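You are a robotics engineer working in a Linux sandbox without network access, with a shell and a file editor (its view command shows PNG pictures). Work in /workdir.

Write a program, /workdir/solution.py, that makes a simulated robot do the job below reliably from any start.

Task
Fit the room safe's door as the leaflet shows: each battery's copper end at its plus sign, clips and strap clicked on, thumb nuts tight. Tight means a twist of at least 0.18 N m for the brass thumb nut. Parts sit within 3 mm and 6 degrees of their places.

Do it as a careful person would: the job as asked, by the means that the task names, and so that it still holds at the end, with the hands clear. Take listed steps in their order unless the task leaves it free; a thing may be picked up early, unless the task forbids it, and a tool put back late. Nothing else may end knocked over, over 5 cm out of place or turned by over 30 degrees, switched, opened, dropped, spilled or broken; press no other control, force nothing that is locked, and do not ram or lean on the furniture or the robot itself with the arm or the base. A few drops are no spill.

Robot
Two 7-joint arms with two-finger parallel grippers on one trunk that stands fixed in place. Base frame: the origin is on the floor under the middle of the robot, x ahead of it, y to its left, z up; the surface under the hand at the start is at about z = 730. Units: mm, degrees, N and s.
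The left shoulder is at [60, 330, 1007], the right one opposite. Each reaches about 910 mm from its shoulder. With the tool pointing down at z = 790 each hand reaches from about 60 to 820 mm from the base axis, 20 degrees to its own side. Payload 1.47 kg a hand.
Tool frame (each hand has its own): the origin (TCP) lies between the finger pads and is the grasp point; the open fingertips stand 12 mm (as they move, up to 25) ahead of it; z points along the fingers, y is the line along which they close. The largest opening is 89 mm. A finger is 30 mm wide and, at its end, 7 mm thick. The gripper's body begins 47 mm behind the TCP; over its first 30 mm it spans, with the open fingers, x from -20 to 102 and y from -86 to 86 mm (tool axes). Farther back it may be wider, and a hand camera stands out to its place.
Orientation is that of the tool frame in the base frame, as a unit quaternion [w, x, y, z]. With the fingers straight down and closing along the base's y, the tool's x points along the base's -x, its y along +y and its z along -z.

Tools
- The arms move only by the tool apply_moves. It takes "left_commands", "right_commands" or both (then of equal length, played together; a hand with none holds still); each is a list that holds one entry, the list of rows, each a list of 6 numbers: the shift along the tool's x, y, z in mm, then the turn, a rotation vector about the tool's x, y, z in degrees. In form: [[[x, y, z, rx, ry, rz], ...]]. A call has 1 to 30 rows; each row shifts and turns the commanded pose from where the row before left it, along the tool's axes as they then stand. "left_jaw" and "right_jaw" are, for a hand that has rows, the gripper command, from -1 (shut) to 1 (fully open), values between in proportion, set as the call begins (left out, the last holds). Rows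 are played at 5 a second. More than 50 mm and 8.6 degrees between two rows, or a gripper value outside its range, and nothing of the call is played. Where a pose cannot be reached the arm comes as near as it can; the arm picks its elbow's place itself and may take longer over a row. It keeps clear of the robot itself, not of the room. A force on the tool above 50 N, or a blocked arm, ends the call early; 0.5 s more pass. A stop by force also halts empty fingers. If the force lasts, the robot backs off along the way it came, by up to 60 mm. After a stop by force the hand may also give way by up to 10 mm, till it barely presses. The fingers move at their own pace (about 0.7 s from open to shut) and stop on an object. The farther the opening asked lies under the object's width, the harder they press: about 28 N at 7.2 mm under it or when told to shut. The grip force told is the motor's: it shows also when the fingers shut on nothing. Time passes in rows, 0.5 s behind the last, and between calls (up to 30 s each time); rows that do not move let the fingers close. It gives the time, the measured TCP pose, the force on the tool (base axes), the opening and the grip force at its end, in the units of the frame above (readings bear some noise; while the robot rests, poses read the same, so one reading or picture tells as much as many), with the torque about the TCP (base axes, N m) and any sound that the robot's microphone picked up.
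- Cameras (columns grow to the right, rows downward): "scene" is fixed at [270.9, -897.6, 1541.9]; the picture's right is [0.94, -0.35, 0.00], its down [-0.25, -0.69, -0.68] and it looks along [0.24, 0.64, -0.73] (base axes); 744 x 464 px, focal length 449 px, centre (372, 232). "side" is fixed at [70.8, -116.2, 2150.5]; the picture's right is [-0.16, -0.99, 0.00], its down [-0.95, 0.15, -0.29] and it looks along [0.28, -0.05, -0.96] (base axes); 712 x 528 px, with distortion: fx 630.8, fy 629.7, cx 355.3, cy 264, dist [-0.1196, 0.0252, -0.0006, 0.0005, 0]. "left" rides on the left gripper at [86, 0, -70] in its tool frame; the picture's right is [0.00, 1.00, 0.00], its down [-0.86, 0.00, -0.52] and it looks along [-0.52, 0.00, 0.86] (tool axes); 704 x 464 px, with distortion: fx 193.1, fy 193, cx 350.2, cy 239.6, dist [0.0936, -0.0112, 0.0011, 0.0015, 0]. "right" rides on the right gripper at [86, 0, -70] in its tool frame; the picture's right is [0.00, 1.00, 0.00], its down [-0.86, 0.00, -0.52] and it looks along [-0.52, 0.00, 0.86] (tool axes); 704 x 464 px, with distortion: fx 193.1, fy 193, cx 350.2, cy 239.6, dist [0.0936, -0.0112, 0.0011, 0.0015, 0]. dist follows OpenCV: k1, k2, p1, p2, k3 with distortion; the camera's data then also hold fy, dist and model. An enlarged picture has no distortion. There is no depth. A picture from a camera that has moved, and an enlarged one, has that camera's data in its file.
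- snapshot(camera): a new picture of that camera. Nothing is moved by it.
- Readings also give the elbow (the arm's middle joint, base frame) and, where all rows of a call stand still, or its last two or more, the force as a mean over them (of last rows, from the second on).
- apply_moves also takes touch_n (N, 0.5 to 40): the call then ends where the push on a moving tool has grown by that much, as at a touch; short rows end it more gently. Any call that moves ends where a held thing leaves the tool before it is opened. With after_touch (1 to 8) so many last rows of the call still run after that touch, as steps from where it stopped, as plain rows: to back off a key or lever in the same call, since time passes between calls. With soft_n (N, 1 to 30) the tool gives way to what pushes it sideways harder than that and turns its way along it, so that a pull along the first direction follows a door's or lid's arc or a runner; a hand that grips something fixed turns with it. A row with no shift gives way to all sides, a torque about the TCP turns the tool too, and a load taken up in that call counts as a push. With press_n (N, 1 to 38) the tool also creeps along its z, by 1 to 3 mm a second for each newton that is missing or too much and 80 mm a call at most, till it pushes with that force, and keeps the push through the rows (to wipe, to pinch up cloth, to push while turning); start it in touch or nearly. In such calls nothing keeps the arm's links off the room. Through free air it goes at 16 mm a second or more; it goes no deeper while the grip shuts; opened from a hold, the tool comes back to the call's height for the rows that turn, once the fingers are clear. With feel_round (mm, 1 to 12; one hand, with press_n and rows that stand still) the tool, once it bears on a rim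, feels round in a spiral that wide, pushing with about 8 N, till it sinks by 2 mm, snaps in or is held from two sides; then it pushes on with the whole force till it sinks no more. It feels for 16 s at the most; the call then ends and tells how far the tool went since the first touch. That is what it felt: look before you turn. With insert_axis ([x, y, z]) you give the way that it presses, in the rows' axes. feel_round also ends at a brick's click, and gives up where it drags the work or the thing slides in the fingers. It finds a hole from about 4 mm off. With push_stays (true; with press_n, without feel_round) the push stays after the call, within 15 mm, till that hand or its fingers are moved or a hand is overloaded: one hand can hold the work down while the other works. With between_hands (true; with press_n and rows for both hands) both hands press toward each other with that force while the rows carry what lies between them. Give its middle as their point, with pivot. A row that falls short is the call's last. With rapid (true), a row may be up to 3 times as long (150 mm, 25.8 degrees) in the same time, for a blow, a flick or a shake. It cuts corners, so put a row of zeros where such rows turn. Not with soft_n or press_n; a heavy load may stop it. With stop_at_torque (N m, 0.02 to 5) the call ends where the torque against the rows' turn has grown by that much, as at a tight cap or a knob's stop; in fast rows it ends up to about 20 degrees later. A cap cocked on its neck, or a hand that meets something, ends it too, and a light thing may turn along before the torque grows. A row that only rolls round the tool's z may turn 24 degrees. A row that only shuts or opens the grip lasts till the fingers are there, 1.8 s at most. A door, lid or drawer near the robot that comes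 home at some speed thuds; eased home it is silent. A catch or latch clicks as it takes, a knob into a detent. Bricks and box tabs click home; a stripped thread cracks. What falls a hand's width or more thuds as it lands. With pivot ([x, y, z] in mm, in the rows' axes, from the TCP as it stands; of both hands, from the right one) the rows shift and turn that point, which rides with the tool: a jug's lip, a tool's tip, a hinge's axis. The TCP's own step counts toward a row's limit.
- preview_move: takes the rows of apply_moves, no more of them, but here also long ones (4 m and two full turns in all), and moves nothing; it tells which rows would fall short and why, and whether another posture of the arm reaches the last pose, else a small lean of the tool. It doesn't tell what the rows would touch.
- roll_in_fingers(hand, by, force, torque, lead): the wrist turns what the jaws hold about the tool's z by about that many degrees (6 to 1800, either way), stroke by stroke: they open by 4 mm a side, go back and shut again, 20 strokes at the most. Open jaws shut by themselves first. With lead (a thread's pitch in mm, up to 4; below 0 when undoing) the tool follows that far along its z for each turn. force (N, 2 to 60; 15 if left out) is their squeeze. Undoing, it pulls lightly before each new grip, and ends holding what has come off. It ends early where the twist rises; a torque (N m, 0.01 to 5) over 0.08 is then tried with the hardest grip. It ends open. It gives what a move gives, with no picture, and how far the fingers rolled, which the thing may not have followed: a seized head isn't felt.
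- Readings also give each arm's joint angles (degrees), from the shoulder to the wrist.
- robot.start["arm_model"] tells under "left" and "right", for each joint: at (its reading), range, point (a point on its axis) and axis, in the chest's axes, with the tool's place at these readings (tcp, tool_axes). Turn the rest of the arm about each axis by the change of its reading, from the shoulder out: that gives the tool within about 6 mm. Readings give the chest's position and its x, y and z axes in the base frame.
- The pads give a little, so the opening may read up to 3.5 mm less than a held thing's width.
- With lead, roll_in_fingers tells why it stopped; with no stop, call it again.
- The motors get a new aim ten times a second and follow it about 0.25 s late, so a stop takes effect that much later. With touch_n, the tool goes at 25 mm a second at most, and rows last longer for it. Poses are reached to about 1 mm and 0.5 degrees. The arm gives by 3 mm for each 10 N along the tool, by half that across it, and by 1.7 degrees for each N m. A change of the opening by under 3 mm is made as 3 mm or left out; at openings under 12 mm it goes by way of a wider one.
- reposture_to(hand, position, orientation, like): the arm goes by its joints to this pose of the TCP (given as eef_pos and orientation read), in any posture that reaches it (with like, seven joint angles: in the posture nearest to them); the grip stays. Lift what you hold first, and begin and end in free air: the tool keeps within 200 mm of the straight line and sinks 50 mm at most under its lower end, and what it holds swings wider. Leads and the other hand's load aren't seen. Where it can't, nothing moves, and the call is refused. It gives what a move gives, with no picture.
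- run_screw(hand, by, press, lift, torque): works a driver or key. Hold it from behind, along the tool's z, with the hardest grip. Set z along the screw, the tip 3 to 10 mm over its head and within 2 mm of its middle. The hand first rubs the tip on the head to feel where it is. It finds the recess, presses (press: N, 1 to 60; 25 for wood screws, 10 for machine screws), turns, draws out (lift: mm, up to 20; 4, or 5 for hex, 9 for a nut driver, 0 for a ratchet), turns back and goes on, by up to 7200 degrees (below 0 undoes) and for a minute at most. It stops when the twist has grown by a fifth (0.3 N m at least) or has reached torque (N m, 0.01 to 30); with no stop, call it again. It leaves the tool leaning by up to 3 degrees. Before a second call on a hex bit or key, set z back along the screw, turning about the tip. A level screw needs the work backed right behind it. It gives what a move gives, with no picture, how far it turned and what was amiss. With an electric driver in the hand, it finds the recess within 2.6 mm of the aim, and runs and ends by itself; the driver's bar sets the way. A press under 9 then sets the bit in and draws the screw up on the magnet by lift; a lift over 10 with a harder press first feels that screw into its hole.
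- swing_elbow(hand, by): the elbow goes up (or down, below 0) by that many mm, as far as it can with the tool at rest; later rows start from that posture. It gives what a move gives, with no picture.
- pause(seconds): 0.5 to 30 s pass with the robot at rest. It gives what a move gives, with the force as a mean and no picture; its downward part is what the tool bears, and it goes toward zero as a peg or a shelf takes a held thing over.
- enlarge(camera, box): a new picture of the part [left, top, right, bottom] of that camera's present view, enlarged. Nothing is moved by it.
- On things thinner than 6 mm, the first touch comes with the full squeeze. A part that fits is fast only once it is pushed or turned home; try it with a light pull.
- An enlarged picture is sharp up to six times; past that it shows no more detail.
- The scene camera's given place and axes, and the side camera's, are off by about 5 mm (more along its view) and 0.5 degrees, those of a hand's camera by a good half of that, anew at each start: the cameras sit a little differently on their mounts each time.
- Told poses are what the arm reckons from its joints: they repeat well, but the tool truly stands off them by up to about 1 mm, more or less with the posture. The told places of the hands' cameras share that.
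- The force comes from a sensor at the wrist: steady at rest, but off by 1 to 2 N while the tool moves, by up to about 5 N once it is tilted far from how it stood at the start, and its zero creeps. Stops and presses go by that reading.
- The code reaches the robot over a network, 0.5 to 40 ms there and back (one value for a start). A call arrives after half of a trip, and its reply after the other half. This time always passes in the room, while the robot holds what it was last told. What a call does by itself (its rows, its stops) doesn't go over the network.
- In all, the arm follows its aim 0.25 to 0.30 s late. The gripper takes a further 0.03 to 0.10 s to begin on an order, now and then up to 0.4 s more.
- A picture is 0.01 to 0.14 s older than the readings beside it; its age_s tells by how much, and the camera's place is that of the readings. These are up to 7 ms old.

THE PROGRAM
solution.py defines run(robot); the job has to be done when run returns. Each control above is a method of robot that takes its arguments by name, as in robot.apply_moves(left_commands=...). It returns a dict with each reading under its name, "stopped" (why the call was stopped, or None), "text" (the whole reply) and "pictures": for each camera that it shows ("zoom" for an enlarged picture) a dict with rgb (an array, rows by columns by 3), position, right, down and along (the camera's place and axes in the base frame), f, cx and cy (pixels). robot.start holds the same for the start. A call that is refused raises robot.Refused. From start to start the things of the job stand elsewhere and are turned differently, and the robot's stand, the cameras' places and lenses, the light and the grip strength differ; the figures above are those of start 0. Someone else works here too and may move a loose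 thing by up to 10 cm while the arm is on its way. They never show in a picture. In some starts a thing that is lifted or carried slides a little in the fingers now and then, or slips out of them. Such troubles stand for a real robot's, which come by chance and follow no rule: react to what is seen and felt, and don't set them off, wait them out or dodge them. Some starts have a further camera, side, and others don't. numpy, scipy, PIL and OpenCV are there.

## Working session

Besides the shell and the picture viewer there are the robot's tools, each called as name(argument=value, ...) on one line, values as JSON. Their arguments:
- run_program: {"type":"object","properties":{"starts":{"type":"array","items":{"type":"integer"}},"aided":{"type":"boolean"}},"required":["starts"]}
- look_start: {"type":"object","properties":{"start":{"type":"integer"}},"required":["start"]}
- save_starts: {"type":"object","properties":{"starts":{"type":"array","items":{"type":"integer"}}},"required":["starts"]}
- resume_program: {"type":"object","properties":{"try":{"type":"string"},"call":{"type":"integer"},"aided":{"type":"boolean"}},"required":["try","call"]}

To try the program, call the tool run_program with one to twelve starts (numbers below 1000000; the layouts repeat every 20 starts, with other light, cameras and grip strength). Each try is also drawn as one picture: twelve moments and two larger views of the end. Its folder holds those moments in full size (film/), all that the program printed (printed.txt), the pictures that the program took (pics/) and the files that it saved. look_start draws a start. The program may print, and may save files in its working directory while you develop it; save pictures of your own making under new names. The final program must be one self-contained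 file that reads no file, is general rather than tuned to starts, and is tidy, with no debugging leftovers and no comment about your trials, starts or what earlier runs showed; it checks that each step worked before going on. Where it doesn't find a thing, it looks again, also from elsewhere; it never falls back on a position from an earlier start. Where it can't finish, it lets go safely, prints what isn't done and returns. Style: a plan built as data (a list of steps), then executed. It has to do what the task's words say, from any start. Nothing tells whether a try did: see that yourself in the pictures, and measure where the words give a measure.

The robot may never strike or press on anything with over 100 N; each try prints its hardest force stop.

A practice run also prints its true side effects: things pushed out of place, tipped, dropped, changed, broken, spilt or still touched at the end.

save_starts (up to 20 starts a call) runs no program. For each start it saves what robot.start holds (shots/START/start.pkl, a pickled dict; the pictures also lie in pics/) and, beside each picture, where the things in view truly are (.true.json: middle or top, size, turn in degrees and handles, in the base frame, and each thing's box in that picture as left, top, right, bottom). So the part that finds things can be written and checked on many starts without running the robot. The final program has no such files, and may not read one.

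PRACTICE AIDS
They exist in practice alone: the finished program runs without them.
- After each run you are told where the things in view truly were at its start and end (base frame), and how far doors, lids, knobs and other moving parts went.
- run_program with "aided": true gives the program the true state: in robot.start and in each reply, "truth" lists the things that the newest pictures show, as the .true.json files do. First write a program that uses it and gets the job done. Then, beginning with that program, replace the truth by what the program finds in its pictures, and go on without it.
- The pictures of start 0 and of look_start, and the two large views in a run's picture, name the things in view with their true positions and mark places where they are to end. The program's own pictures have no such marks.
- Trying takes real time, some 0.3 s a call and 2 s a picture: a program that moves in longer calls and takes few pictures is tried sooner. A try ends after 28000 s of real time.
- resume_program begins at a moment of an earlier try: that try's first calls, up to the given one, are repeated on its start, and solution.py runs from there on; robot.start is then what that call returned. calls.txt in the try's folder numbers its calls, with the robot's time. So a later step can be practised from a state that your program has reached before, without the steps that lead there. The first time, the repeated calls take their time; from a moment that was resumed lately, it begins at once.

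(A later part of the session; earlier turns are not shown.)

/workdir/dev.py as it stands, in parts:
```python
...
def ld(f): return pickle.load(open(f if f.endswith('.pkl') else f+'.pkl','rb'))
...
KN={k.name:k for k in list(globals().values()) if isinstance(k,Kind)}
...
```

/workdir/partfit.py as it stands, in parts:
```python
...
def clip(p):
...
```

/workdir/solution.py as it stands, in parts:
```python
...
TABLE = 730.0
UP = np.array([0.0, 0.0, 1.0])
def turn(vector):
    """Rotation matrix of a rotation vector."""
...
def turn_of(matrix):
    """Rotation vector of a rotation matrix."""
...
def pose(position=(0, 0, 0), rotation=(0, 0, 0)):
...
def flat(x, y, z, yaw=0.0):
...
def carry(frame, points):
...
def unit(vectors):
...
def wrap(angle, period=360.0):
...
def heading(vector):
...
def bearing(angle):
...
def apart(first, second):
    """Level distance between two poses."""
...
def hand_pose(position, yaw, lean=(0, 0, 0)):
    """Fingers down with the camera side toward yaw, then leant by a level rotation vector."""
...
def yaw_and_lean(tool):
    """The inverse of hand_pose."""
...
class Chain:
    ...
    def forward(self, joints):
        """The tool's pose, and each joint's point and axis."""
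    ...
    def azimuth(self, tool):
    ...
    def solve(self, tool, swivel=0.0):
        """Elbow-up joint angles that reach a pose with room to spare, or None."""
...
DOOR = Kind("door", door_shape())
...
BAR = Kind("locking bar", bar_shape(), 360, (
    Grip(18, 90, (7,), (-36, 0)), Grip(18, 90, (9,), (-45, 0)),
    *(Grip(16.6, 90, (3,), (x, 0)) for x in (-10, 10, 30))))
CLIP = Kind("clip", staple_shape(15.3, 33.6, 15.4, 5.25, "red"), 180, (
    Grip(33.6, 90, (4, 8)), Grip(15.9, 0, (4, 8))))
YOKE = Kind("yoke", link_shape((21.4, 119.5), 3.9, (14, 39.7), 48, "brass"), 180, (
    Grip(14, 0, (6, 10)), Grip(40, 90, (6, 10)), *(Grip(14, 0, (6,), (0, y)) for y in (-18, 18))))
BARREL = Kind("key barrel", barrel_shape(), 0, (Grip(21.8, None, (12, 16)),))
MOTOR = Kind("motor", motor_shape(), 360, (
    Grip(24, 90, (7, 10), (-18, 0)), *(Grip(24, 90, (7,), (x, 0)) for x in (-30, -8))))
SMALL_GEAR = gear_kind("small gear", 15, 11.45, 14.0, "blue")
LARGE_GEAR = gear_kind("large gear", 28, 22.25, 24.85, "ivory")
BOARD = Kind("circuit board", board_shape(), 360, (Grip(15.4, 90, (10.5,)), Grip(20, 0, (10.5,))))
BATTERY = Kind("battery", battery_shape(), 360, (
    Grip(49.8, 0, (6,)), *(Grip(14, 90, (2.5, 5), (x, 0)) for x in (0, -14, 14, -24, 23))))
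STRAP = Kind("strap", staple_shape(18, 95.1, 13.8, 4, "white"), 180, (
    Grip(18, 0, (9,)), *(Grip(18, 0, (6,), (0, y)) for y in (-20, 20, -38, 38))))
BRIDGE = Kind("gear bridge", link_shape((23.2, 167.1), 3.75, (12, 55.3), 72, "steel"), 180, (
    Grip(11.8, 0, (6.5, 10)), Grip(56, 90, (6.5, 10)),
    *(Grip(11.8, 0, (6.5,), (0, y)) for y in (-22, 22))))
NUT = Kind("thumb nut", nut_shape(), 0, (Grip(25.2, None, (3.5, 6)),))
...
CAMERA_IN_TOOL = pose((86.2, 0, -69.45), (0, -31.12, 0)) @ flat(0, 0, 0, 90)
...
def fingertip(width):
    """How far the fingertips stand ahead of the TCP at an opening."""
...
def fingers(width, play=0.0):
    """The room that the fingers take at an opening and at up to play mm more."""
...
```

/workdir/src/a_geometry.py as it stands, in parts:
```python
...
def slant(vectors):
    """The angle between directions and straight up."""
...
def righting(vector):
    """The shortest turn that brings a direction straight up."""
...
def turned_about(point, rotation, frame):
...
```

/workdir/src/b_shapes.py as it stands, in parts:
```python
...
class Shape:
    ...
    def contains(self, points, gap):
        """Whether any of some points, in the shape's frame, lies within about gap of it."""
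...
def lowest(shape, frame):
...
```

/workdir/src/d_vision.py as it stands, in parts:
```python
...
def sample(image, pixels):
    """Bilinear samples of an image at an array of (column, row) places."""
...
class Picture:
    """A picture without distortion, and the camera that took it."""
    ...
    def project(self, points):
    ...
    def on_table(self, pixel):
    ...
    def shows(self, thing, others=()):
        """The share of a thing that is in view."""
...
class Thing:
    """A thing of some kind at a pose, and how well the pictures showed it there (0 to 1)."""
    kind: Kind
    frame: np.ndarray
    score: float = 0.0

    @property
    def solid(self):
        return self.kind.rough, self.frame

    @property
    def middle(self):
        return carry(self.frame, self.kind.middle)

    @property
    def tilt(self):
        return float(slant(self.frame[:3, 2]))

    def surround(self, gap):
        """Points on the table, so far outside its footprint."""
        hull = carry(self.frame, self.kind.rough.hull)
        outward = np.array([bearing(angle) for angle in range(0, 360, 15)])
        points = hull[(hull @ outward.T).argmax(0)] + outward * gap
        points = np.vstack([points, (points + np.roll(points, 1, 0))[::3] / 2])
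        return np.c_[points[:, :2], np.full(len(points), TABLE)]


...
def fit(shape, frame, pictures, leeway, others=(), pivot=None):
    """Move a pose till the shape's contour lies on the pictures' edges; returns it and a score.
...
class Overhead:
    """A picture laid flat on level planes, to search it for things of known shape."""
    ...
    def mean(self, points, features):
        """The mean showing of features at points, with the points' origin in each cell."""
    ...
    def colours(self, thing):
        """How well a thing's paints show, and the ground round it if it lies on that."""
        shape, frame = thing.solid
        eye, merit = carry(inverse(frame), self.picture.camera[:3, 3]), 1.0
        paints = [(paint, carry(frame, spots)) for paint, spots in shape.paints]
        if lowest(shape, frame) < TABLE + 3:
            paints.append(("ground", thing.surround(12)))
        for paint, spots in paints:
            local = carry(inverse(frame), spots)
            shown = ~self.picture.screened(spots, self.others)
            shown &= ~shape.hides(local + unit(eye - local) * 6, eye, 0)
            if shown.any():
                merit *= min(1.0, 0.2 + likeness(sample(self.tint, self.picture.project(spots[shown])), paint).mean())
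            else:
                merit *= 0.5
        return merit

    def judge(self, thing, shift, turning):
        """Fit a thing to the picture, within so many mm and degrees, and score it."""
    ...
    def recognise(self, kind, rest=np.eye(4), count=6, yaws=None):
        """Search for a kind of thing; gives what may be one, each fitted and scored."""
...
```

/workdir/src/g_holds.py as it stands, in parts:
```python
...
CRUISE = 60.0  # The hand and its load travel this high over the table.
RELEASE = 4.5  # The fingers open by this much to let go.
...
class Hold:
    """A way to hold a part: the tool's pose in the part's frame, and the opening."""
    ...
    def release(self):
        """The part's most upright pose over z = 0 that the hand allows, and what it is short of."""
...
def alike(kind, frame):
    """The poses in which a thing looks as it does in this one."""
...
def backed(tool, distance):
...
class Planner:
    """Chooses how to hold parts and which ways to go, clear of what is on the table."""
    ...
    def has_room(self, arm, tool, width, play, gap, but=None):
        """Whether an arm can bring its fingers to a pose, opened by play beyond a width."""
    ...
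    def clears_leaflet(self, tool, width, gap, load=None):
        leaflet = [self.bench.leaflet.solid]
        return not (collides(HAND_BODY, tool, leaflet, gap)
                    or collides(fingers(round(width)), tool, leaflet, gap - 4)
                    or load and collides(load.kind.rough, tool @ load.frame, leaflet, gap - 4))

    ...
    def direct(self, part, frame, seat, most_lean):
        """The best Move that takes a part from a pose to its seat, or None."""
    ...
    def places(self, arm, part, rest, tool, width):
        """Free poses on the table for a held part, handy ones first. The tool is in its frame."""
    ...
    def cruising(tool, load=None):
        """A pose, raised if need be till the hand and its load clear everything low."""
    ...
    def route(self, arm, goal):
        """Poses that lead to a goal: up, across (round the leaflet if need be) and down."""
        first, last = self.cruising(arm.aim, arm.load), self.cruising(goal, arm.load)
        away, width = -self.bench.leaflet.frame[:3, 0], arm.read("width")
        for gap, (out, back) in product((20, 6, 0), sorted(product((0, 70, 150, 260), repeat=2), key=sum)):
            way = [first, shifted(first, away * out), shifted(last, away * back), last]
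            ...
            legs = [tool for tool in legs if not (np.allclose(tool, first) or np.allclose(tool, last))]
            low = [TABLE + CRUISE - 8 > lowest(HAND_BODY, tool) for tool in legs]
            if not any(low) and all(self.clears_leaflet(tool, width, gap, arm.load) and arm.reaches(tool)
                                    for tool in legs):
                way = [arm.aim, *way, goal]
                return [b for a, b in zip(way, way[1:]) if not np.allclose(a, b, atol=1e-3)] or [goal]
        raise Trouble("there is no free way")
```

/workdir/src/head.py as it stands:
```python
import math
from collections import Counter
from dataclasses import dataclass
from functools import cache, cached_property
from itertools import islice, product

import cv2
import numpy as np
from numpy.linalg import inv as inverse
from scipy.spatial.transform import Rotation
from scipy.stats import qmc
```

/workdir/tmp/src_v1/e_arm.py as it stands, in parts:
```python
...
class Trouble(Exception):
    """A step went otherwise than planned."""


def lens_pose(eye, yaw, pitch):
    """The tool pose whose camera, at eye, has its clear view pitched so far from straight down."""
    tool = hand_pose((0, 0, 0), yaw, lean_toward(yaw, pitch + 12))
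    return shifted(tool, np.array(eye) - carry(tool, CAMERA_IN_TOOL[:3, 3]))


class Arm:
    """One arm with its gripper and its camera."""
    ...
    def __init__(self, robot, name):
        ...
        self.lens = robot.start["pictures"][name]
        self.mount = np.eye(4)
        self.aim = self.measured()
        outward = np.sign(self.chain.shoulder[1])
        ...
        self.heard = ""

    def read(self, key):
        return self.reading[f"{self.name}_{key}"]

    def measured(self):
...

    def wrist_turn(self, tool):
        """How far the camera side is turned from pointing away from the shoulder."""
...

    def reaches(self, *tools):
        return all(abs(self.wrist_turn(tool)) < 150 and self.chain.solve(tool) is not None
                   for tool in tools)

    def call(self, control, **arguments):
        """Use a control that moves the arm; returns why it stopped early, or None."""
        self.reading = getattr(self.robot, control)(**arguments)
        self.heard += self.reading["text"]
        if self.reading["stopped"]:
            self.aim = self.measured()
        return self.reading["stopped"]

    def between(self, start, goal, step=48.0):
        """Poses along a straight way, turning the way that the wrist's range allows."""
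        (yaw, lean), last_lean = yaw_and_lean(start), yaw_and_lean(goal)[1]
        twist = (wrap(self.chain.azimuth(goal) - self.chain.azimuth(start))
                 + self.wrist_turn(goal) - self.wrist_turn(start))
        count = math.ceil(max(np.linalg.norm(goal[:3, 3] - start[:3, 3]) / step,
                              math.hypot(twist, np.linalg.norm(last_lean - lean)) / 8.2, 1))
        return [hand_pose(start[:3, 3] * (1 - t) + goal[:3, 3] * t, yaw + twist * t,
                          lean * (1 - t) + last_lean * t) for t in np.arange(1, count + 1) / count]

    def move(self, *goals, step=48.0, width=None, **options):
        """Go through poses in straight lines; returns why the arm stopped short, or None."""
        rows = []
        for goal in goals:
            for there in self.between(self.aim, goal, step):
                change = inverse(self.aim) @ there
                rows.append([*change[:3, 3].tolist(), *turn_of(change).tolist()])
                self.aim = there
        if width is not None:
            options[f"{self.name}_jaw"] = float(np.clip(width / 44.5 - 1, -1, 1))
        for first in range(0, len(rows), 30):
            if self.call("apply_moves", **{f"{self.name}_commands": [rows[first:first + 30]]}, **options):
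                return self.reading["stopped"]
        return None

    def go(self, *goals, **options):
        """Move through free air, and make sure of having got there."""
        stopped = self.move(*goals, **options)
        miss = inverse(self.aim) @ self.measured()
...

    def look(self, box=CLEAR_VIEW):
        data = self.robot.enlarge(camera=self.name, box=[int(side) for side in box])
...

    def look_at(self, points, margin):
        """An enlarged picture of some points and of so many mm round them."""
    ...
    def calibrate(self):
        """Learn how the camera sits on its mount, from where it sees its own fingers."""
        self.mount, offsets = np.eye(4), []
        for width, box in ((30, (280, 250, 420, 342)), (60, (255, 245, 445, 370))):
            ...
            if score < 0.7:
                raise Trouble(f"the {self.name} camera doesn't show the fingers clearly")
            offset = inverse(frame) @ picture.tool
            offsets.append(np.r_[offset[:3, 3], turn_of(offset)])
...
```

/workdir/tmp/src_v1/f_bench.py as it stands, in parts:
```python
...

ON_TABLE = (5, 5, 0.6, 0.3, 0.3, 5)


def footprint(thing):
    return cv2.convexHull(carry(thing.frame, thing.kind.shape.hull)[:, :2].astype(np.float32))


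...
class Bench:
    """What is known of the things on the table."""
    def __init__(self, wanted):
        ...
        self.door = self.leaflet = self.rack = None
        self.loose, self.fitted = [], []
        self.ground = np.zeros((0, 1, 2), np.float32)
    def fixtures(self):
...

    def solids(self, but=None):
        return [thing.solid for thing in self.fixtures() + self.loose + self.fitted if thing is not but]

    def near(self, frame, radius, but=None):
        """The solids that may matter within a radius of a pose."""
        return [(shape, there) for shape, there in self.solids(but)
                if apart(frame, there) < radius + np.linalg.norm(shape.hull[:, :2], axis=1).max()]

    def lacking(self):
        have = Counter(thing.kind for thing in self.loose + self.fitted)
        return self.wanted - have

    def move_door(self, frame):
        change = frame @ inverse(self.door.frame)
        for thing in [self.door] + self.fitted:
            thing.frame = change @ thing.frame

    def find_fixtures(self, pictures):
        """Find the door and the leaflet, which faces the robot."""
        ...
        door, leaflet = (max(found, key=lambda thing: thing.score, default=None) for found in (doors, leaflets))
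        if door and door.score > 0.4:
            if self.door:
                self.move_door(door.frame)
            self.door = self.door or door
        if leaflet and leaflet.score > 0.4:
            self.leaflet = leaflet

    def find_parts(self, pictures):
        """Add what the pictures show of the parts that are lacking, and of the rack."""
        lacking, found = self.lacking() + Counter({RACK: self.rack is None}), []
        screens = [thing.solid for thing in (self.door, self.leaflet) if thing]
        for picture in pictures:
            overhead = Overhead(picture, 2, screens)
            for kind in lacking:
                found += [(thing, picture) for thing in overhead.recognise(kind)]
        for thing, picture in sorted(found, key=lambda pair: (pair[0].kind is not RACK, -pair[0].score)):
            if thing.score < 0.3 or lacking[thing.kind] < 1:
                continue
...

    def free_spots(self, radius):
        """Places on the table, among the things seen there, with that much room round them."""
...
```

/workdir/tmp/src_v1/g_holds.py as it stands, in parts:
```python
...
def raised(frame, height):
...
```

```bash
cd /workdir && python - <<'E'
def rep(a,b):
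    global s
    assert a in s,a
    s=s.replace(a,b)
def between(a,b,new):
    global s
    i=s.index(a); j=s.index(b,i) if b else len(s)
    s=s[:i]+new+s[j:]
s=open('src/g_holds.py').read()
between("            low = [TABLE","                way = [arm.aim",'''            if all(self.clears_leaflet(tool, width, gap, arm.load) and arm.reaches(tool) for tool in legs):
''')
rep("        leaflet = [self.bench.leaflet.solid]\n","        leaflet = [thing.solid for thing in [self.bench.leaflet] if thing]\n")
rep('''        away, width = -self.bench.leaflet.frame[:3, 0], arm.read("width")
''','''        away, width = np.array([-1.0, 0, 0]), arm.read("width")
''')
s+='''
    def park(self, arm):
        if not arm.parked:
            self.go_by_way(arm, arm.berth)

    def go_by_way(self, arm, goal, **options):
        """Follow a route. To and from the berth it leads high, over whatever stands next door."""
        if arm.parked or goal is arm.berth:
            low = goal if arm.parked else arm.aim
            high = raised(low, max(0.0, arm.berth[2, 3] - 120 - low[2, 3]))
            if arm.reaches(high):
                arm.go(*self.route(arm, high), **options)
        arm.go(*self.route(arm, goal), step=36 if arm.load else 48, **options)

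    def travel(self, arm, goal, **options):
        """Bring an arm to a pose through free air, with the other one out of its way."""
        for other in self.arms:
            if other is not arm:
                self.park(other)
        self.go_by_way(arm, goal, **options)
'''
open('src/g_holds.py','w').write(s)

s=open('src/e_arm.py').read()
between("        self.mount = np.eye(4)\n        self.aim","    def read(",'''        self.mount, self.calibrated = np.eye(4), False
        self.aim = self.measured()
        outward = np.sign(self.chain.shoulder[1])
        self.berth = hand_pose(self.chain.shoulder + (300, 150 * outward, 80), 25 * outward)
        self.load = None  # What it holds, posed in the tool's frame.
        self.grip = 0.0
        self.heard = ""

    @property
    def parked(self):
        return np.linalg.norm(self.aim[:3, 3] - self.berth[:3, 3]) < 10

    @property
    def holding(self):
        return self.read("width") > max(self.grip - 4.5, 0.8)

''')
between("    def wrist_turn(","    def look(",'''    def reaches(self, *tools):
        return all(abs(self.chain.wrist_turn(tool)) < 150 and self.chain.solve(tool) is not None
                   for tool in tools)

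    def call(self, control, **arguments):
        """Use a control that moves the arm; returns why it stopped early, or None."""
        try:
            self.reading = getattr(self.robot, control)(**arguments)
        except self.robot.Refused as refusal:
            self.aim = self.measured()
            raise Trouble(f"{control} was refused ({refusal})") from refusal
        self.heard += "".join(line for line in self.reading["text"].splitlines() if "heard" in line)
        if self.reading["stopped"] or control != "apply_moves" or "press_n" in arguments:
            self.aim = self.measured()
        return self.reading["stopped"]

    def between(self, start, goal, step=48.0):
        """Poses along a straight way, turning the way that the wrist's range allows."""
        (yaw, lean), (last_yaw, last_lean) = yaw_and_lean(start), yaw_and_lean(goal)
        lean, last_lean = turn(-UP * yaw) @ lean, turn(-UP * last_yaw) @ last_lean
        twist = (wrap(self.chain.azimuth(goal) - self.chain.azimuth(start))
                 + self.chain.wrist_turn(goal) - self.chain.wrist_turn(start))
        twist = wrap(twist) if abs(wrap(twist)) < 15 else twist
        count = math.ceil(max(np.linalg.norm(goal[:3, 3] - start[:3, 3]) / step,
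                              (abs(twist) + np.linalg.norm(last_lean - lean)) / 8.4, 1))
        return [flat(*(start[:3, 3] * (1 - t) + goal[:3, 3] * t), yaw + twist * t)
                @ hand_pose((0, 0, 0), 0, lean * (1 - t) + last_lean * t)
                for t in np.arange(1, count + 1) / count]

    def play(self, poses, width=None, **options):
        """Go through poses, a row each; returns why the arm stopped short, or None."""
        changes = [inverse(here) @ there for here, there in zip([self.aim, *poses], poses)]
        rows = [[*change[:3, 3].tolist(), *turn_of(change).tolist()] for change in changes]
        if width is not None:
            options[f"{self.name}_jaw"] = float(np.clip(width / 44.5 - 1, -1, 1))
        self.aim = poses[-1]
        for first in range(0, len(rows), 30):
            if self.call("apply_moves", **{f"{self.name}_commands": [rows[first:first + 30]]}, **options):
                return self.reading["stopped"]
        return None

    def move(self, *goals, step=48.0, **options):
        """Go through poses in straight lines; returns why the arm stopped short, or None."""
        return self.play([tool for start, goal in zip([self.aim, *goals], goals)
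                          for tool in self.between(start, goal, step)], **options)

    def go(self, *goals, **options):
        """Move through free air, make sure of having got there, and learn from what is missing."""
        stopped = self.move(*goals, **options)
        miss = inverse(self.aim) @ self.measured()
        shift, angle = np.linalg.norm(miss[:3, 3]), np.linalg.norm(turn_of(miss))
        share = 1.0 if shift > 2 or angle > 1 else 0.4
        self.aim = self.aim @ pose(miss[:3, 3] * share, turn_of(miss) * share)
        if stopped or shift > 8 or angle > 4:
            raise Trouble(f"the {self.name} arm didn't get there ({stopped or 'out of reach'})")

    def roll(self, angle):
        """Turn about the tool's own z."""
        count = math.ceil(abs(angle) / 20) or 1
        self.play([self.aim @ flat(0, 0, 0, angle * (k + 1) / count) for k in range(count)])

    def set_width(self, width):
        self.play([self.aim], width=width)

    def feel_round(self, width, force):
        """Press the load straight down, feeling round in a spiral till it sinks."""
        self.play([self.aim] * 3, press_n=force, feel_round=width, insert_axis=(-self.aim[2, :3]).tolist())

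    def reposture(self, goal):
        """Go to a pose in free air by the joints, with the elbow up."""
        x, y, z, w = Rotation.from_matrix(goal[:3, :3]).as_quat().tolist()
        self.call("reposture_to", hand=self.name, position=goal[:3, 3].tolist(),
                  orientation=[w, x, y, z], like=self.chain.solve(goal).tolist())

    def lift_elbow(self):
        """Bring the elbow back up if it has drifted aside."""
        joints = self.chain.solve(self.aim)
        if joints is not None:
            elbow = self.chain.forward(joints)[1][3]
            if np.linalg.norm(elbow - self.read("elbow")) > 90 and elbow[2] > self.read("elbow")[2] + 10:
                before = self.read("elbow"), self.read("joint angles")  #dev
                self.call("swing_elbow", hand=self.name, by=float(elbow[2] - self.read("elbow")[2]))
                note("  elbow", before, elbow, self.read("elbow"), self.read("joint angles"))  #dev

''')
rep('''        self.mount, offsets = np.eye(4), []''','''        offsets = []''')
rep('''                raise Trouble(f"the {self.name} camera doesn't show the fingers clearly")
''','''                return
''')
s+="        self.calibrated = True\n"
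open('src/e_arm.py','w').write(s)

s=open('src/f_bench.py').read()
between("ON_TABLE","def footprint","")
s=s.replace("thing.kind.shape.hull","thing.kind.rough.hull")
rep("self.loose, self.fitted = [], []","self.loose = []\n        self.fitted = {}  # By the steps that fitted them.")
between("    def solids","    def find_fixtures",'''    def solids(self, but=None):
        things = [*self.fixtures(), *self.loose, *self.fitted.values()]
        return [thing.solid for thing in things if thing is not but]

    def near(self, point, radius, but=None):
        """The solids that may matter within a radius of a point."""
        return [(shape, frame) for shape, frame in self.solids(but)
                if shape.contains(carry(inverse(frame), [point]), radius)]

    def lacking(self):
        return self.wanted - Counter(thing.kind for thing in [*self.loose, *self.fitted.values()])

    def move_door(self, frame):
        change = frame @ inverse(self.door.frame)
        for thing in [self.door, *self.fitted.values()]:
            thing.frame = change @ thing.frame

''')
between("        if door and door.score","    def find_parts",'''        if door and door.score > 0.4:
            self.door = self.door or door
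            self.move_door(door.frame)
        if leaflet and leaflet.score > 0.4:
            self.leaflet = leaflet

    def review(self, pictures):
        """Forget the loose parts that the pictures show to be gone from their places."""
        for thing in list(self.loose):
            others = self.near(thing.middle, 150, thing)
            scores = [Overhead(picture, 2, others).judge(Thing(thing.kind, thing.frame), 5, 6).score
                      for picture in pictures if picture.shows(thing, others) > 0.9]
            if scores and max(scores) < 0.3:
                note("  gone", thing.kind.name, thing.middle, scores)  #dev
                self.loose.remove(thing)

''')
rep('''            overhead = Overhead(picture, 2, screens)
            for kind in lacking:
                found += [(thing, picture) for thing in overhead.recognise(kind)]
''','''            overhead = Overhead(picture, 2, screens)
            for kind in lacking:
                for rest in kind.rests if fallen else kind.rests[:1]:
                    found += [(thing, picture) for thing in overhead.recognise(kind, rest)]
''')
rep("def find_parts(self, pictures):","def find_parts(self, pictures, fallen=False):")
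between("    def free_spots",None,'''    def identify(self, kind, pictures, point, radius):
        """The likeliest pose of a part that may lie any way up near a point, or None."""
        others = self.near(point, radius + 150)
        overheads = [Overhead(picture, 1.5, others, point, radius) for picture in pictures]
        by_door = DOOR.shape.contains(carry(inverse(self.door.frame), [point]), radius)
        found = [thing for overhead, rest, level in product(overheads, kind.rests, (0, 5, 13, 21, 29)[:1 + 4 * by_door])
                 for thing in overhead.search(kind, raised(rest, level), 2)]
        found = sorted(found, key=lambda thing: -thing.score)[:16]
        for thing in found:
            leeway = np.array((5, 5, 6, 15, 15, 12) if thing.perched else (4, 4, 1, 1, 1, 10))
            for share in (1, 0.4):
                thing.frame, _ = fit(kind.rough, thing.frame, pictures, leeway * share, others, pose(thing.middle))
            thing.score = np.mean([overhead.judge(Thing(kind, thing.frame), 1.5, 1).score for overhead in overheads])
        best = max(found, key=lambda thing: thing.score)
        note("  identify", kind.name, [(round(t.score, 2), t.middle.round(), round(t.tilt)) for t in sorted(found, key=lambda t: -t.score)[:4]])  #dev
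        return best if best.score > 0.3 else None

    def free_spots(self, radius, but=None):
        """Places on the table, among the things seen there, with that much room round them."""
        outlines = [footprint(thing) for thing in self.fixtures() + self.loose if thing is not but]
        low, high = self.ground.min(0)[0], self.ground.max(0)[0]
        return [(x, y) for x in np.arange(low[0], high[0], 20.0) for y in np.arange(low[1], high[1], 20.0)
                if cv2.pointPolygonTest(self.ground, (x, y), True) > 0.6 * radius
                and all(cv2.pointPolygonTest(outline, (x, y), True) < -radius for outline in outlines)]
''')
open('src/f_bench.py','w').write(s)
s=open('src/d_vision.py').read()
rep('''    def surround(self''','''    @property
    def perched(self):
        """Whether it lies on something rather than flat on the table."""
        return lowest(*self.solid) > TABLE + 2.5

    def surround(self''')
rep("        if lowest(shape, frame) < TABLE + 3:","        if not thing.perched:")
open('src/d_vision.py','w').write(s)
E
rm src/h_work.py
cat > src/h_look.py <<'E'


# ---------------------------------------------------------------- looking

# Where the cameras look over the table from: arm, the camera's place, yaw and pitch.
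SURVEYS = (
    ((0, (570, 150, 1190), 0, 19), (0, (450, 150, 1190), 0, 0), (1, (570, -600, 1190), 0, 19),
     (1, (450, -600, 1190), 0, 0), (1, (450, -230, 1190), 0, 0), (1, (570, -230, 1190), 0, 19)),
    ((0, (360, 230, 1170), 30, 0), (0, (620, 200, 1170), 0, 8), (0, (520, 20, 1170), -30, 0),
     (1, (370, -130, 1170), 30, 0), (1, (500, -400, 1170), 0, 0), (1, (640, -520, 1170), 0, 12),
     (1, (400, -720, 1170), -40, 0)))
SLOTS = (33, 11, -11, -33)


def outline_of(kind, frame):
    return carry(frame, kind.rough.hull[::5])


class Lookout:
    """Takes the pictures that keep the bench up to date."""

    def __init__(self, bench, planner):
        self.bench, self.planner = bench, planner

    def survey(self, views, fallen=False):
        """Look over the whole table."""
        bench, pictures = self.bench, []
        for side, eye, yaw, pitch in views:
            arm = self.planner.arms[side]
            self.planner.travel(arm, lens_pose(eye, yaw, pitch), width=89)
            if not arm.calibrated:
                arm.calibrate()
                arm.set_width(89)
            pictures.append(arm.look())
        bench.find_fixtures(pictures)
        bench.review(pictures)
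        bench.find_parts(pictures, fallen)
        note("survey", [(t.kind.name, t.middle[:2].round(), round(t.score, 2)) for t in bench.fixtures() + bench.loose])  #dev

    def pictures_of(self, point, radius, count):
        """Pictures of all that is within a radius of a point, each from another direction."""
        sights, hand = [], None
        rim = point + np.array([bearing(angle) for angle in range(0, 360, 45)]) * radius
        for arm, tool in self.planner.views(point, max(190, 1.9 * radius)):
            sight = unit(point - carry(tool, CAMERA_IN_TOOL[:3, 3]))
            if hand in (None, arm) and all(sight @ other < 0.85 for other in sights):
                self.planner.travel(arm, tool, width=89)
                hand, sights = arm, sights + [sight]
                yield arm.look_at(rim, 0)
                if len(sights) == count:
                    return
        if not sights:
            raise Trouble("there is no place to look from")

    def search(self, kind, point, radius):
        """Look for a part within a radius of a point, however it may lie."""
        point = np.array([*point[:2], TABLE + 12])
        pictures = list(self.pictures_of(point, radius + kind.size, 2))
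        record("search", pictures, kind, pose(point), radius)  #dev
        self.bench.review(pictures)
        return self.bench.identify(kind, pictures, point, radius)

    def find(self, kind, point):
        """Find a part that isn't known to lie anywhere: near a point first, then all over."""
        bench = self.bench

        def guesses():
            guess = point is not None and self.search(kind, point, 115)
            if guess:
                yield guess.middle
            for views in SURVEYS:
                self.survey(views, fallen=True)
                for thing in [thing for thing in bench.loose if thing.kind is kind]:
                    bench.loose.remove(thing)
                    yield thing.middle
                for x in (-75, 75):
                    guess = self.search(kind, carry(bench.door.frame, (x, 0, 0)), 100)
                    if guess:
                        yield guess.middle

        for place in guesses():
            part = self.search(kind, place, 20)
            if part:
                bench.loose.append(part)
                return part
        raise Lost(f"no {kind.name} is to be found")

    def see_door(self, picture, shift=2.0, others=()):
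        """Fit the door to a near picture, most exactly where the camera looks."""
        bench = self.bench
        middle = picture.on_table(np.array(picture.rgb.shape[1::-1]) / 2)
        others = [*bench.solids(bench.door), *others]
        frame, score = fit(DOOR.shape, bench.door.frame, [picture], (shift, shift, 1.5, 0.3, 0.3, shift / 4),
                           others, pose(middle))
        note("  door", round(score, 2), (inverse(bench.door.frame) @ frame)[:3, 3], turn_of(inverse(bench.door.frame) @ frame), frame[2, 3].round(2))  #dev
        record("door", [picture], DOOR, frame)  #dev
        if score < 0.35:
            raise DoorMoved("the door isn't where it was")
        bench.move_door(turned_about(middle, righting(frame[:3, 2]), frame))

    def read_plus_signs(self):
        """For each battery slot, the yaw in the door's frame that points to its yellow plus."""
        yellow = Counter()
        for picture in self.pictures_of(carry(self.bench.door.frame, (-100, 0, 8)), 65, 3):
            self.see_door(picture, 7)
            for slot, side in product(SLOTS, (1, -1)):
                patch = [(-110 + side * x, slot + y, 7.4)
                         for x in np.arange(13, 20, 0.4) for y in np.arange(-2.6, 2.7, 0.4)]
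                colours = np.log(sample(picture.rgb, picture.project(carry(self.bench.door.frame, patch))) + 8.0)
                yellow[slot] += side * np.percentile(colours[:, 0] - colours[:, 2], 90)
            note("  plus", dict(yellow))  #dev
            if all(abs(yellow[slot]) > 0.3 for slot in SLOTS):
                return {slot: 0 if yellow[slot] > 0 else 180 for slot in SLOTS}
        raise Trouble("the plus signs can't be read")

    def see_part(self, arm, part):
        """Look from near at a part that is about to be taken, and note exactly where it lies."""
        kind, others = part.kind, self.bench.near(part.middle, 120, part)
        picture = arm.look_at(outline_of(kind, part.frame), 22)
        spin = 7 if kind.period > 90 or part.tilt > 10 else 0
        leeway = (3, 3, 1.5, 3, 3, spin) if part.perched else (7, 7, 0.8, 0.3, 0.3, spin)
        start = part.frame  #dev
        part.frame, part.score = fit(kind.rough, part.frame, [picture], leeway, others, pose(part.middle))
        if kind.rough is not kind.shape:
            part.frame, part.score = fit(kind.shape, part.frame, [picture],
                                         (1, 1, 0.8, 0.3, 0.3, kind.period / 2), others)
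        note("  see", kind.name, round(part.score, 2), (inverse(start) @ part.frame)[:3, 3], turn_of(inverse(start) @ part.frame))  #dev
        record("see", [picture], kind, part.frame)  #dev
        if part.score < 0.42:
            raise Trouble(f"the {kind.name} isn't where it was")

    def see_grip(self, arm, part):
        """Note how a part sits in the fingers that have just closed on it."""
        kind = part.kind
        picture = arm.look_at(outline_of(kind, part.frame), 8)
        pads = flat(*carry(picture.tool, (0, 0, fingertip(arm.grip))), heading(picture.tool[:3, 1]) + 90)
        tilting = 6 if part.perched or part.tilt > 10 else 0.5
        frame, score = fit(kind.shape, part.frame, [picture], (2, 3, 0.8, tilting, tilting, min(4, kind.period)),
                           self.bench.near(part.middle, 100), pads)
        arm.load = Thing(kind, inverse(picture.tool) @ frame, score)
        note("  held", round(score, 2), "moved", (inverse(pads) @ frame)[:3, 3] - (inverse(pads) @ part.frame)[:3, 3], turn_of(inverse(part.frame) @ frame))  #dev
        record("held", [picture], kind, frame)  #dev

    def see_load(self, arm, margin):
        """Note how the load sits in the fingers now; gives the picture."""
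        load = arm.load
        picture = arm.look_at(outline_of(load.kind, arm.measured() @ load.frame), margin)
        frame = picture.tool @ load.frame
        pads = picture.tool @ pose((0, 0, fingertip(arm.grip) - 4))
        steady = fit(load.kind.shape, frame, [picture], (0.5, 0.5, 0.5, 0.5, 0.5, 0.7), pivot=pads)
        slid = fit(load.kind.shape, frame, [picture], (7, 1, 7, 2, 14, 3), pivot=pads)
        seen, load.score = slid if slid[1] > steady[1] + 0.05 else steady
        load.frame = inverse(picture.tool) @ seen
        note("  load", round(steady[1], 2), round(slid[1], 2), (inverse(frame) @ seen)[:3, 3], turn_of(inverse(frame) @ seen), arm.read("width"))  #dev
        record("load", [picture], load.kind, seen)  #dev
        return picture

    def is_seated(self, picture, kind, seat):
        """Whether a picture shows a part in its seat, which is given in the door's frame."""
        bench = self.bench
        self.see_door(picture, 3, [(kind.rough, bench.door.frame @ seat)])
        seat = bench.door.frame @ seat
        frame, score = fit(kind.shape, seat, [picture], (2, 2, 3, 3, 3, min(5, kind.period / 2)), bench.solids())
        off = inverse(seat) @ frame
        note("  seated", round(score, 2), off[:3, 3], turn_of(off))  #dev
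        record("seated", [picture], kind, frame)  #dev
        return score > 0.4 and in_place(kind, off)


def in_place(kind, off):
    """Whether a part that is so far off its seat is near enough."""
    spin = wrap(heading(off[:3, 0]), kind.period) if kind.period > 90 else 0
    return np.linalg.norm(carry(off, kind.middle) - kind.middle) < 2.7 and math.hypot(slant(off[:3, 2]), spin) < 5.5
E
cat > src/i_work.py <<'E'


# ---------------------------------------------------------------- the work

@dataclass(frozen=True)
class Step:
    """One part to fit."""
    name: str
    kind: Kind
    seat: tuple  # x, y, z and yaw in the door's frame. With no yaw, the plus sign tells it.
    lead: float  # So far over its seat the part may first meet something.
    finish: str = "rest"
    stand: float = 0.0  # So far over its seat it stands when it is to be finished.


PLAN = [
    Step("first locking bar", BAR, (113.5, 48, 9, 0), 18.5),
    Step("second locking bar", BAR, (113.5, -48, 9, 0), 18.5),
    Step("first clip", CLIP, (123, 48, 17.8, 0), 10, "click"),
    Step("second clip", CLIP, (123, -48, 17.8, 0), 10, "click"),
    Step("yoke", YOKE, (71.6, 0, 27, 0), 12.5),
    Step("key barrel", BARREL, (-52, 72, 5, 0), 9),
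    Step("motor", MOTOR, (-8.8, 34, 5, 0), 5),
    Step("small gear", SMALL_GEAR, (20, -33, 7, 6), 18),
    Step("large gear", LARGE_GEAR, (20, 4, 7.6, 0), 17.5),
    Step("circuit board", BOARD, (-34, -50, 11, 0), 7),
    *(Step(f"battery {n}", BATTERY, (-110, slot, 7.4, None), 9.5, "drop", 4.4)
      for n, slot in enumerate(SLOTS, 1)),
    Step("battery strap", STRAP, (-110, 0, 13.6, 0), 9, "click", 1.0),
    Step("gear bridge", BRIDGE, (20, 0, 27, 0), 13.5),
    Step("first thumb nut", NUT, (20, 72, 31, 0), 9.5, "screw", 6.4),
    Step("second thumb nut", NUT, (20, -72, 31, 0), 9.5, "screw", 6.4),
]
LEAN_TO_FINISH = {"rest": 40, "drop": 30, "click": 20, "screw": 0}
TIGHT = 0.3  # N m
ATTEMPTS = 7


class Fitter:
    """Carries out a plan, with whichever hand suits each part."""

    def __init__(self, robot, plan):
        self.plan = plan
        self.arms = [Arm(robot, "left"), Arm(robot, "right")]
        self.bench = Bench(Counter(step.kind for step in plan))
        self.planner = Planner(self.bench, self.arms)
        self.lookout = Lookout(self.bench, self.planner)
        self.plus = None
        self.last_seen = None  # Where the part in work was when its exact pose was lost.
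        self.finished = set()  # Steps whose part was let go in its seat.
        self.door_known = False

    def seat_of(self, step):
        """A step's seat in the door's frame."""
        x, y, z, yaw = step.seat
        return flat(x, y, z, self.plus[y] if yaw is None else yaw)

    # Taking and leaving

    def take(self, move):
        arm, part, hold = move.arm, move.part, move.hold
        self.bench.loose.remove(part)
        self.last_seen = part.middle
        hover = self.planner.cruising(backed(part.frame @ hold.tool, 28))
        self.planner.travel(arm, hover, width=hold.width + move.play)
        arm.lift_elbow()
        self.lookout.see_part(arm, part)
        tool = part.frame @ hold.tool
        arm.go(backed(tool, 28))
        if arm.move(tool, step=5, touch_n=6) and np.linalg.norm(arm.aim[:3, 3] - tool[:3, 3]) > 2:
            raise Trouble(f"the fingers met something on their way to the {part.kind.name}")
        arm.grip = hold.width
        arm.set_width(hold.width - 10)
        note("  grip", hold.width, move.play, arm.read("width"), arm.read("grip_force"), arm.read("contact_force"), arm.read("joint angles"))  #dev
        if not arm.holding or arm.read("width") > hold.width + 2.5:
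            raise Trouble(f"the fingers didn't close on the {part.kind.name}")
        self.lookout.see_grip(arm, part)

    def lift(self, arm):
        """Lift the load gently out of what it may be caught in; tells whether it came free."""
        return not arm.move(raised(arm.aim, 20), step=3, touch_n=12)

    def let_go(self, arm, play):
        """Open the fingers by play and draw them clear."""
        arm.load, self.last_seen = None, carry(arm.measured(), (0, 0, 20))
        arm.set_width(max(arm.read("width"), arm.grip) + play)
        self.draw_back(arm)

    def draw_back(self, arm):
        back = backed(arm.aim, 28)
        arm.go(back, self.planner.cruising(back), step=20)

    def set_down(self, arm, frame):
        """Leave the load on the table at a pose; tells whether the place was free."""
        kind, tool = arm.load.kind, frame @ inverse(arm.load.frame)
        rests = slant(frame[:3, 2]) < 1 and lowest(kind.rough, frame) < TABLE + 0.5
        self.planner.travel(arm, raised(tool, 32))
        if not arm.move(raised(tool, 6), step=5, touch_n=5):
            arm.move(raised(tool, -3 * rests), step=1.5, touch_n=3)
        if not arm.holding:
            raise Trouble(f"the {kind.name} has slipped out")
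        if arm.aim[2, 3] > tool[2, 3] + 4:
            return False
        self.let_go(arm, 8)
        if rests:
            self.bench.loose.append(Thing(kind, frame))
            self.last_seen = None
        return True

    def free_hand(self, arm):
        """After a trouble: set down what the hand still holds, and get it clear."""
        if arm.load and arm.holding and (arm.aim[2, 3] > TABLE + 110 or self.lift(arm)):
            kind = arm.load.kind
            arm.go(self.planner.cruising(arm.aim, arm.load))
            self.lookout.see_load(arm, 15)
            hold = Hold(kind, inverse(arm.load.frame), arm.grip, 0, False)
            part = Thing(kind, arm.aim @ arm.load.frame)
            for frame in islice(self.planner.places(arm, part, hold.release[0], hold.tool, arm.grip), 0, 12, 3):
                if self.set_down(arm, frame):
                    return
            raise Trouble(f"there is no place for the {kind.name}")
        if arm.load or lowest(fingers(20), arm.aim) < TABLE + CRUISE - 10:
            self.let_go(arm, 6 * (arm.read("width") < arm.grip + 3))

    # Fitting

    def line_up(self, arm, step, seat):
        """Bring the load exactly over a seat, given in the door's frame, by pictures of both."""
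        def over(height):
            return raised(self.bench.door.frame @ seat, height) @ inverse(arm.load.frame)

        self.planner.travel(arm, self.planner.cruising(over(step.lead + 10), arm.load))
        for looks in range(4):
            picture = self.lookout.see_load(arm, 25)
            if arm.load.score < 0.35:
                raise Trouble(f"the {step.kind.name} has slipped in the fingers")
            self.lookout.see_door(picture, 2 if looks else 4, [(step.kind.rough, picture.tool @ arm.load.frame)])
            self.check_hold(arm, step, over(step.stand))
            goal = over(step.lead + 4)
            miss = np.abs(outline_of(step.kind, goal @ arm.load.frame)
                          - outline_of(step.kind, picture.tool @ arm.load.frame)).max()
            note("  line", round(miss, 2))  #dev
            arm.go(goal, step=25)
            if looks and miss < 2:
                return
        raise Trouble(f"the {step.kind.name} won't line up")

    def check_hold(self, arm, step, tool):
        """Make sure that the load, as it now sits in the fingers, can still be fitted."""
        x, y, _ = carry(arm.load.frame, step.kind.middle)
        if (step.finish == "screw" and (math.hypot(x, y) > 2 or slant(-tool[:3, 2]) > 2.5)
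                or not self.planner.has_room(arm, tool, arm.grip, RELEASE - 1, -1.0)):
            raise Trouble(f"the {step.kind.name} has slid too far in the fingers")

    def lower(self, arm, step, seat):
        """Lower the load into its seat, feeling for it if it meets a rim; tells whether it is in."""
        tool = raised(self.bench.door.frame @ seat, step.stand) @ inverse(arm.load.frame)
        arm.heard = ""
        arm.move(raised(tool, 0 if step.finish == "drop" else -4), step=2, touch_n=6)
        note("  down", arm.measured()[:3, 3] - tool[:3, 3], arm.read("contact_force"), arm.heard)  #dev
        if arm.holding and arm.measured()[2, 3] > tool[2, 3] + 1.8:
            arm.feel_round(3, 10)
            note("  felt", arm.measured()[:3, 3] - tool[:3, 3], arm.read("contact_force"), [l for l in arm.reading["text"].splitlines() if not l.startswith(("left_", "right_", "chest"))])  #dev
        if not arm.holding:
            raise Trouble(f"the {step.kind.name} has slipped out")
        return arm.measured()[2, 3] < tool[2, 3] + 2.6

    def click(self, arm, step):
        """Push harder and harder till the part snaps on; then try it with a light pull."""
        bottom = raised(arm.aim, -14)
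        for force in (12, 15, 18, 21, 24, 28):
            if "snap" not in arm.heard:
                arm.move(bottom, step=1, touch_n=force)
                note("  push", force, arm.measured()[:3, 3] - bottom[:3, 3] - (0, 0, 14), arm.read("contact_force"), arm.heard)  #dev
        here = arm.aim  #dev
        fast = arm.move(raised(arm.aim, 5), step=0.5, touch_n=3.5)
        note("  pull", fast, arm.measured()[:3, 3] - here[:3, 3], arm.read("contact_force"), arm.heard)  #dev
        if not (fast and arm.holding):
            raise Trouble(f"the {step.kind.name} didn't click on")

    def screw(self, arm, step):
        """Run a nut down its stud till the twist has risen to tight."""
        arm.load, wrist, stopped = None, arm.read("joint angles")[6], None
        for _ in range(5):
            if not stopped:
                stopped = arm.call("roll_in_fingers", hand=arm.name, by=1800, force=15, torque=TIGHT, lead=1.0)
                note("  roll", stopped, arm.reading.get("fingers rolled"), arm.read("eef_pos"), arm.read("joint angles"), arm.heard)  #dev
        arm.roll(wrist - arm.read("joint angles")[6])
        if "torque" not in (stopped or ""):
            raise Trouble(f"the {step.kind.name} didn't get tight ({stopped or 'it goes on turning'})")

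    def insert(self, move, step):
        """Take a part to its seat, fasten it and let it go."""
        arm, door = move.arm, self.bench.door
        seat = inverse(door.frame) @ raised(move.goal, -step.stand)
        begun = move.part.perched and apart(move.part.frame, move.goal) < 2.5 and move.part.tilt < 6
        self.take(move)
        if begun:
            seat = min(alike(step.kind, seat), key=lambda frame: np.linalg.norm(door.frame @ frame - move.part.frame))
        elif move.part.perched and not self.lift(arm):
            raise Trouble(f"the {step.kind.name} is caught")
        if not (begun and self.lower(arm, step, seat)):
            for _ in range(3):
                self.line_up(arm, step, seat)
                if self.lower(arm, step, seat):
                    break
                if not self.lift(arm):
                    raise Trouble(f"the {step.kind.name} is caught")
            else:
                raise Trouble(f"the {step.kind.name} doesn't go in")
        if step.finish in ("click", "screw"):
            getattr(self, step.finish)(arm, step)
        self.finished.add(step)
        self.let_go(arm, 0 if step.finish == "screw" else RELEASE - 1)
        picture = arm.look_at(outline_of(step.kind, door.frame @ seat), 25)
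        if not self.lookout.is_seated(picture, step.kind, seat):
            raise Trouble(f"the {step.kind.name} doesn't look seated")
        self.tick_off(step)

    def tick_off(self, step):
        self.bench.fitted[step] = Thing(step.kind, self.bench.door.frame @ self.seat_of(step))
        self.last_seen = None

    # Keeping track

    def find_door(self):
        """Look over the table till the door and the leaflet are found, and read the plus signs."""
        bench = self.bench
        for views in SURVEYS:
            self.lookout.survey(views)
            if bench.door and bench.leaflet and (self.plus or not bench.lacking()):
                break
        if not (bench.door and bench.leaflet):
            raise Lost("the door and the leaflet aren't both to be found")
        self.plus = self.plus or self.lookout.read_plus_signs()
        self.door_known = True

    def looks_seated(self, step):
        seat = self.seat_of(step)
        middle = carry(self.bench.door.frame @ seat, step.kind.middle)
        return any(self.lookout.is_seated(picture, step.kind, seat)
                   for picture in self.lookout.pictures_of(middle, step.kind.size + 25, 2))

    def carry_out(self, step):
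        """Get a step done, from whatever state an earlier attempt has left."""
        bench = self.bench
        for arm in self.arms:
            self.free_hand(arm)
        if not self.door_known:
            self.find_door()
        if step in self.finished and self.looks_seated(step):
            return self.tick_off(step)
        self.finished.discard(step)
        for _ in range(5):
            parts = [part for part in bench.loose if part.kind is step.kind]
            if self.last_seen is not None or not parts:
                parts, self.last_seen = [self.lookout.find(step.kind, self.last_seen)], None
            seat = raised(bench.door.frame @ self.seat_of(step), step.stand)
            parts.sort(key=lambda part: (not part.perched, apart(part.frame, seat)))
            lean = LEAN_TO_FINISH[step.finish]
            move = next(filter(None, (self.planner.direct(part, part.frame, seat, lean) for part in parts)), None)
            if move:
                note(" direct", move.arm.name, move.hold.width, round(move.hold.lean), move.play, round(move.cost, 1))  #dev
                return self.insert(move, step)
            move = next(filter(None, (self.planner.ferry(part, seat, lean) for part in parts)), None)
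            if not move:
                self.last_seen = parts[0].middle
                bench.loose.remove(parts[0])
                raise Trouble(f"there is no way to take the {step.kind.name}")
            note(" ferry", move.arm.name, move.hold.width, round(move.hold.lean), move.play, round(move.cost, 1), move.goal[:3, 3], slant(move.goal[:3, 2]))  #dev
            self.ferry(move)
        raise Trouble(f"the {step.kind.name} won't come to lie so that it can be fitted")

    def ferry(self, move):
        """Take a part and set it down where, or how, it is better to take."""
        arm = move.arm
        self.take(move)
        if move.part.perched and not self.lift(arm):
            raise Trouble(f"the {move.part.kind.name} is caught")
        self.planner.travel(arm, self.planner.cruising(move.goal @ inverse(arm.load.frame), arm.load))
        self.lookout.see_load(arm, 15)
        if not self.set_down(arm, move.goal):
            raise Trouble(f"something lies where the {move.part.kind.name} was to go")

    def work(self):
        """Do the steps in their order; returns those that aren't done."""
        for arm in self.arms:
            arm.go(raised(arm.aim, max(0.0, arm.berth[2, 3] - arm.aim[2, 3])))
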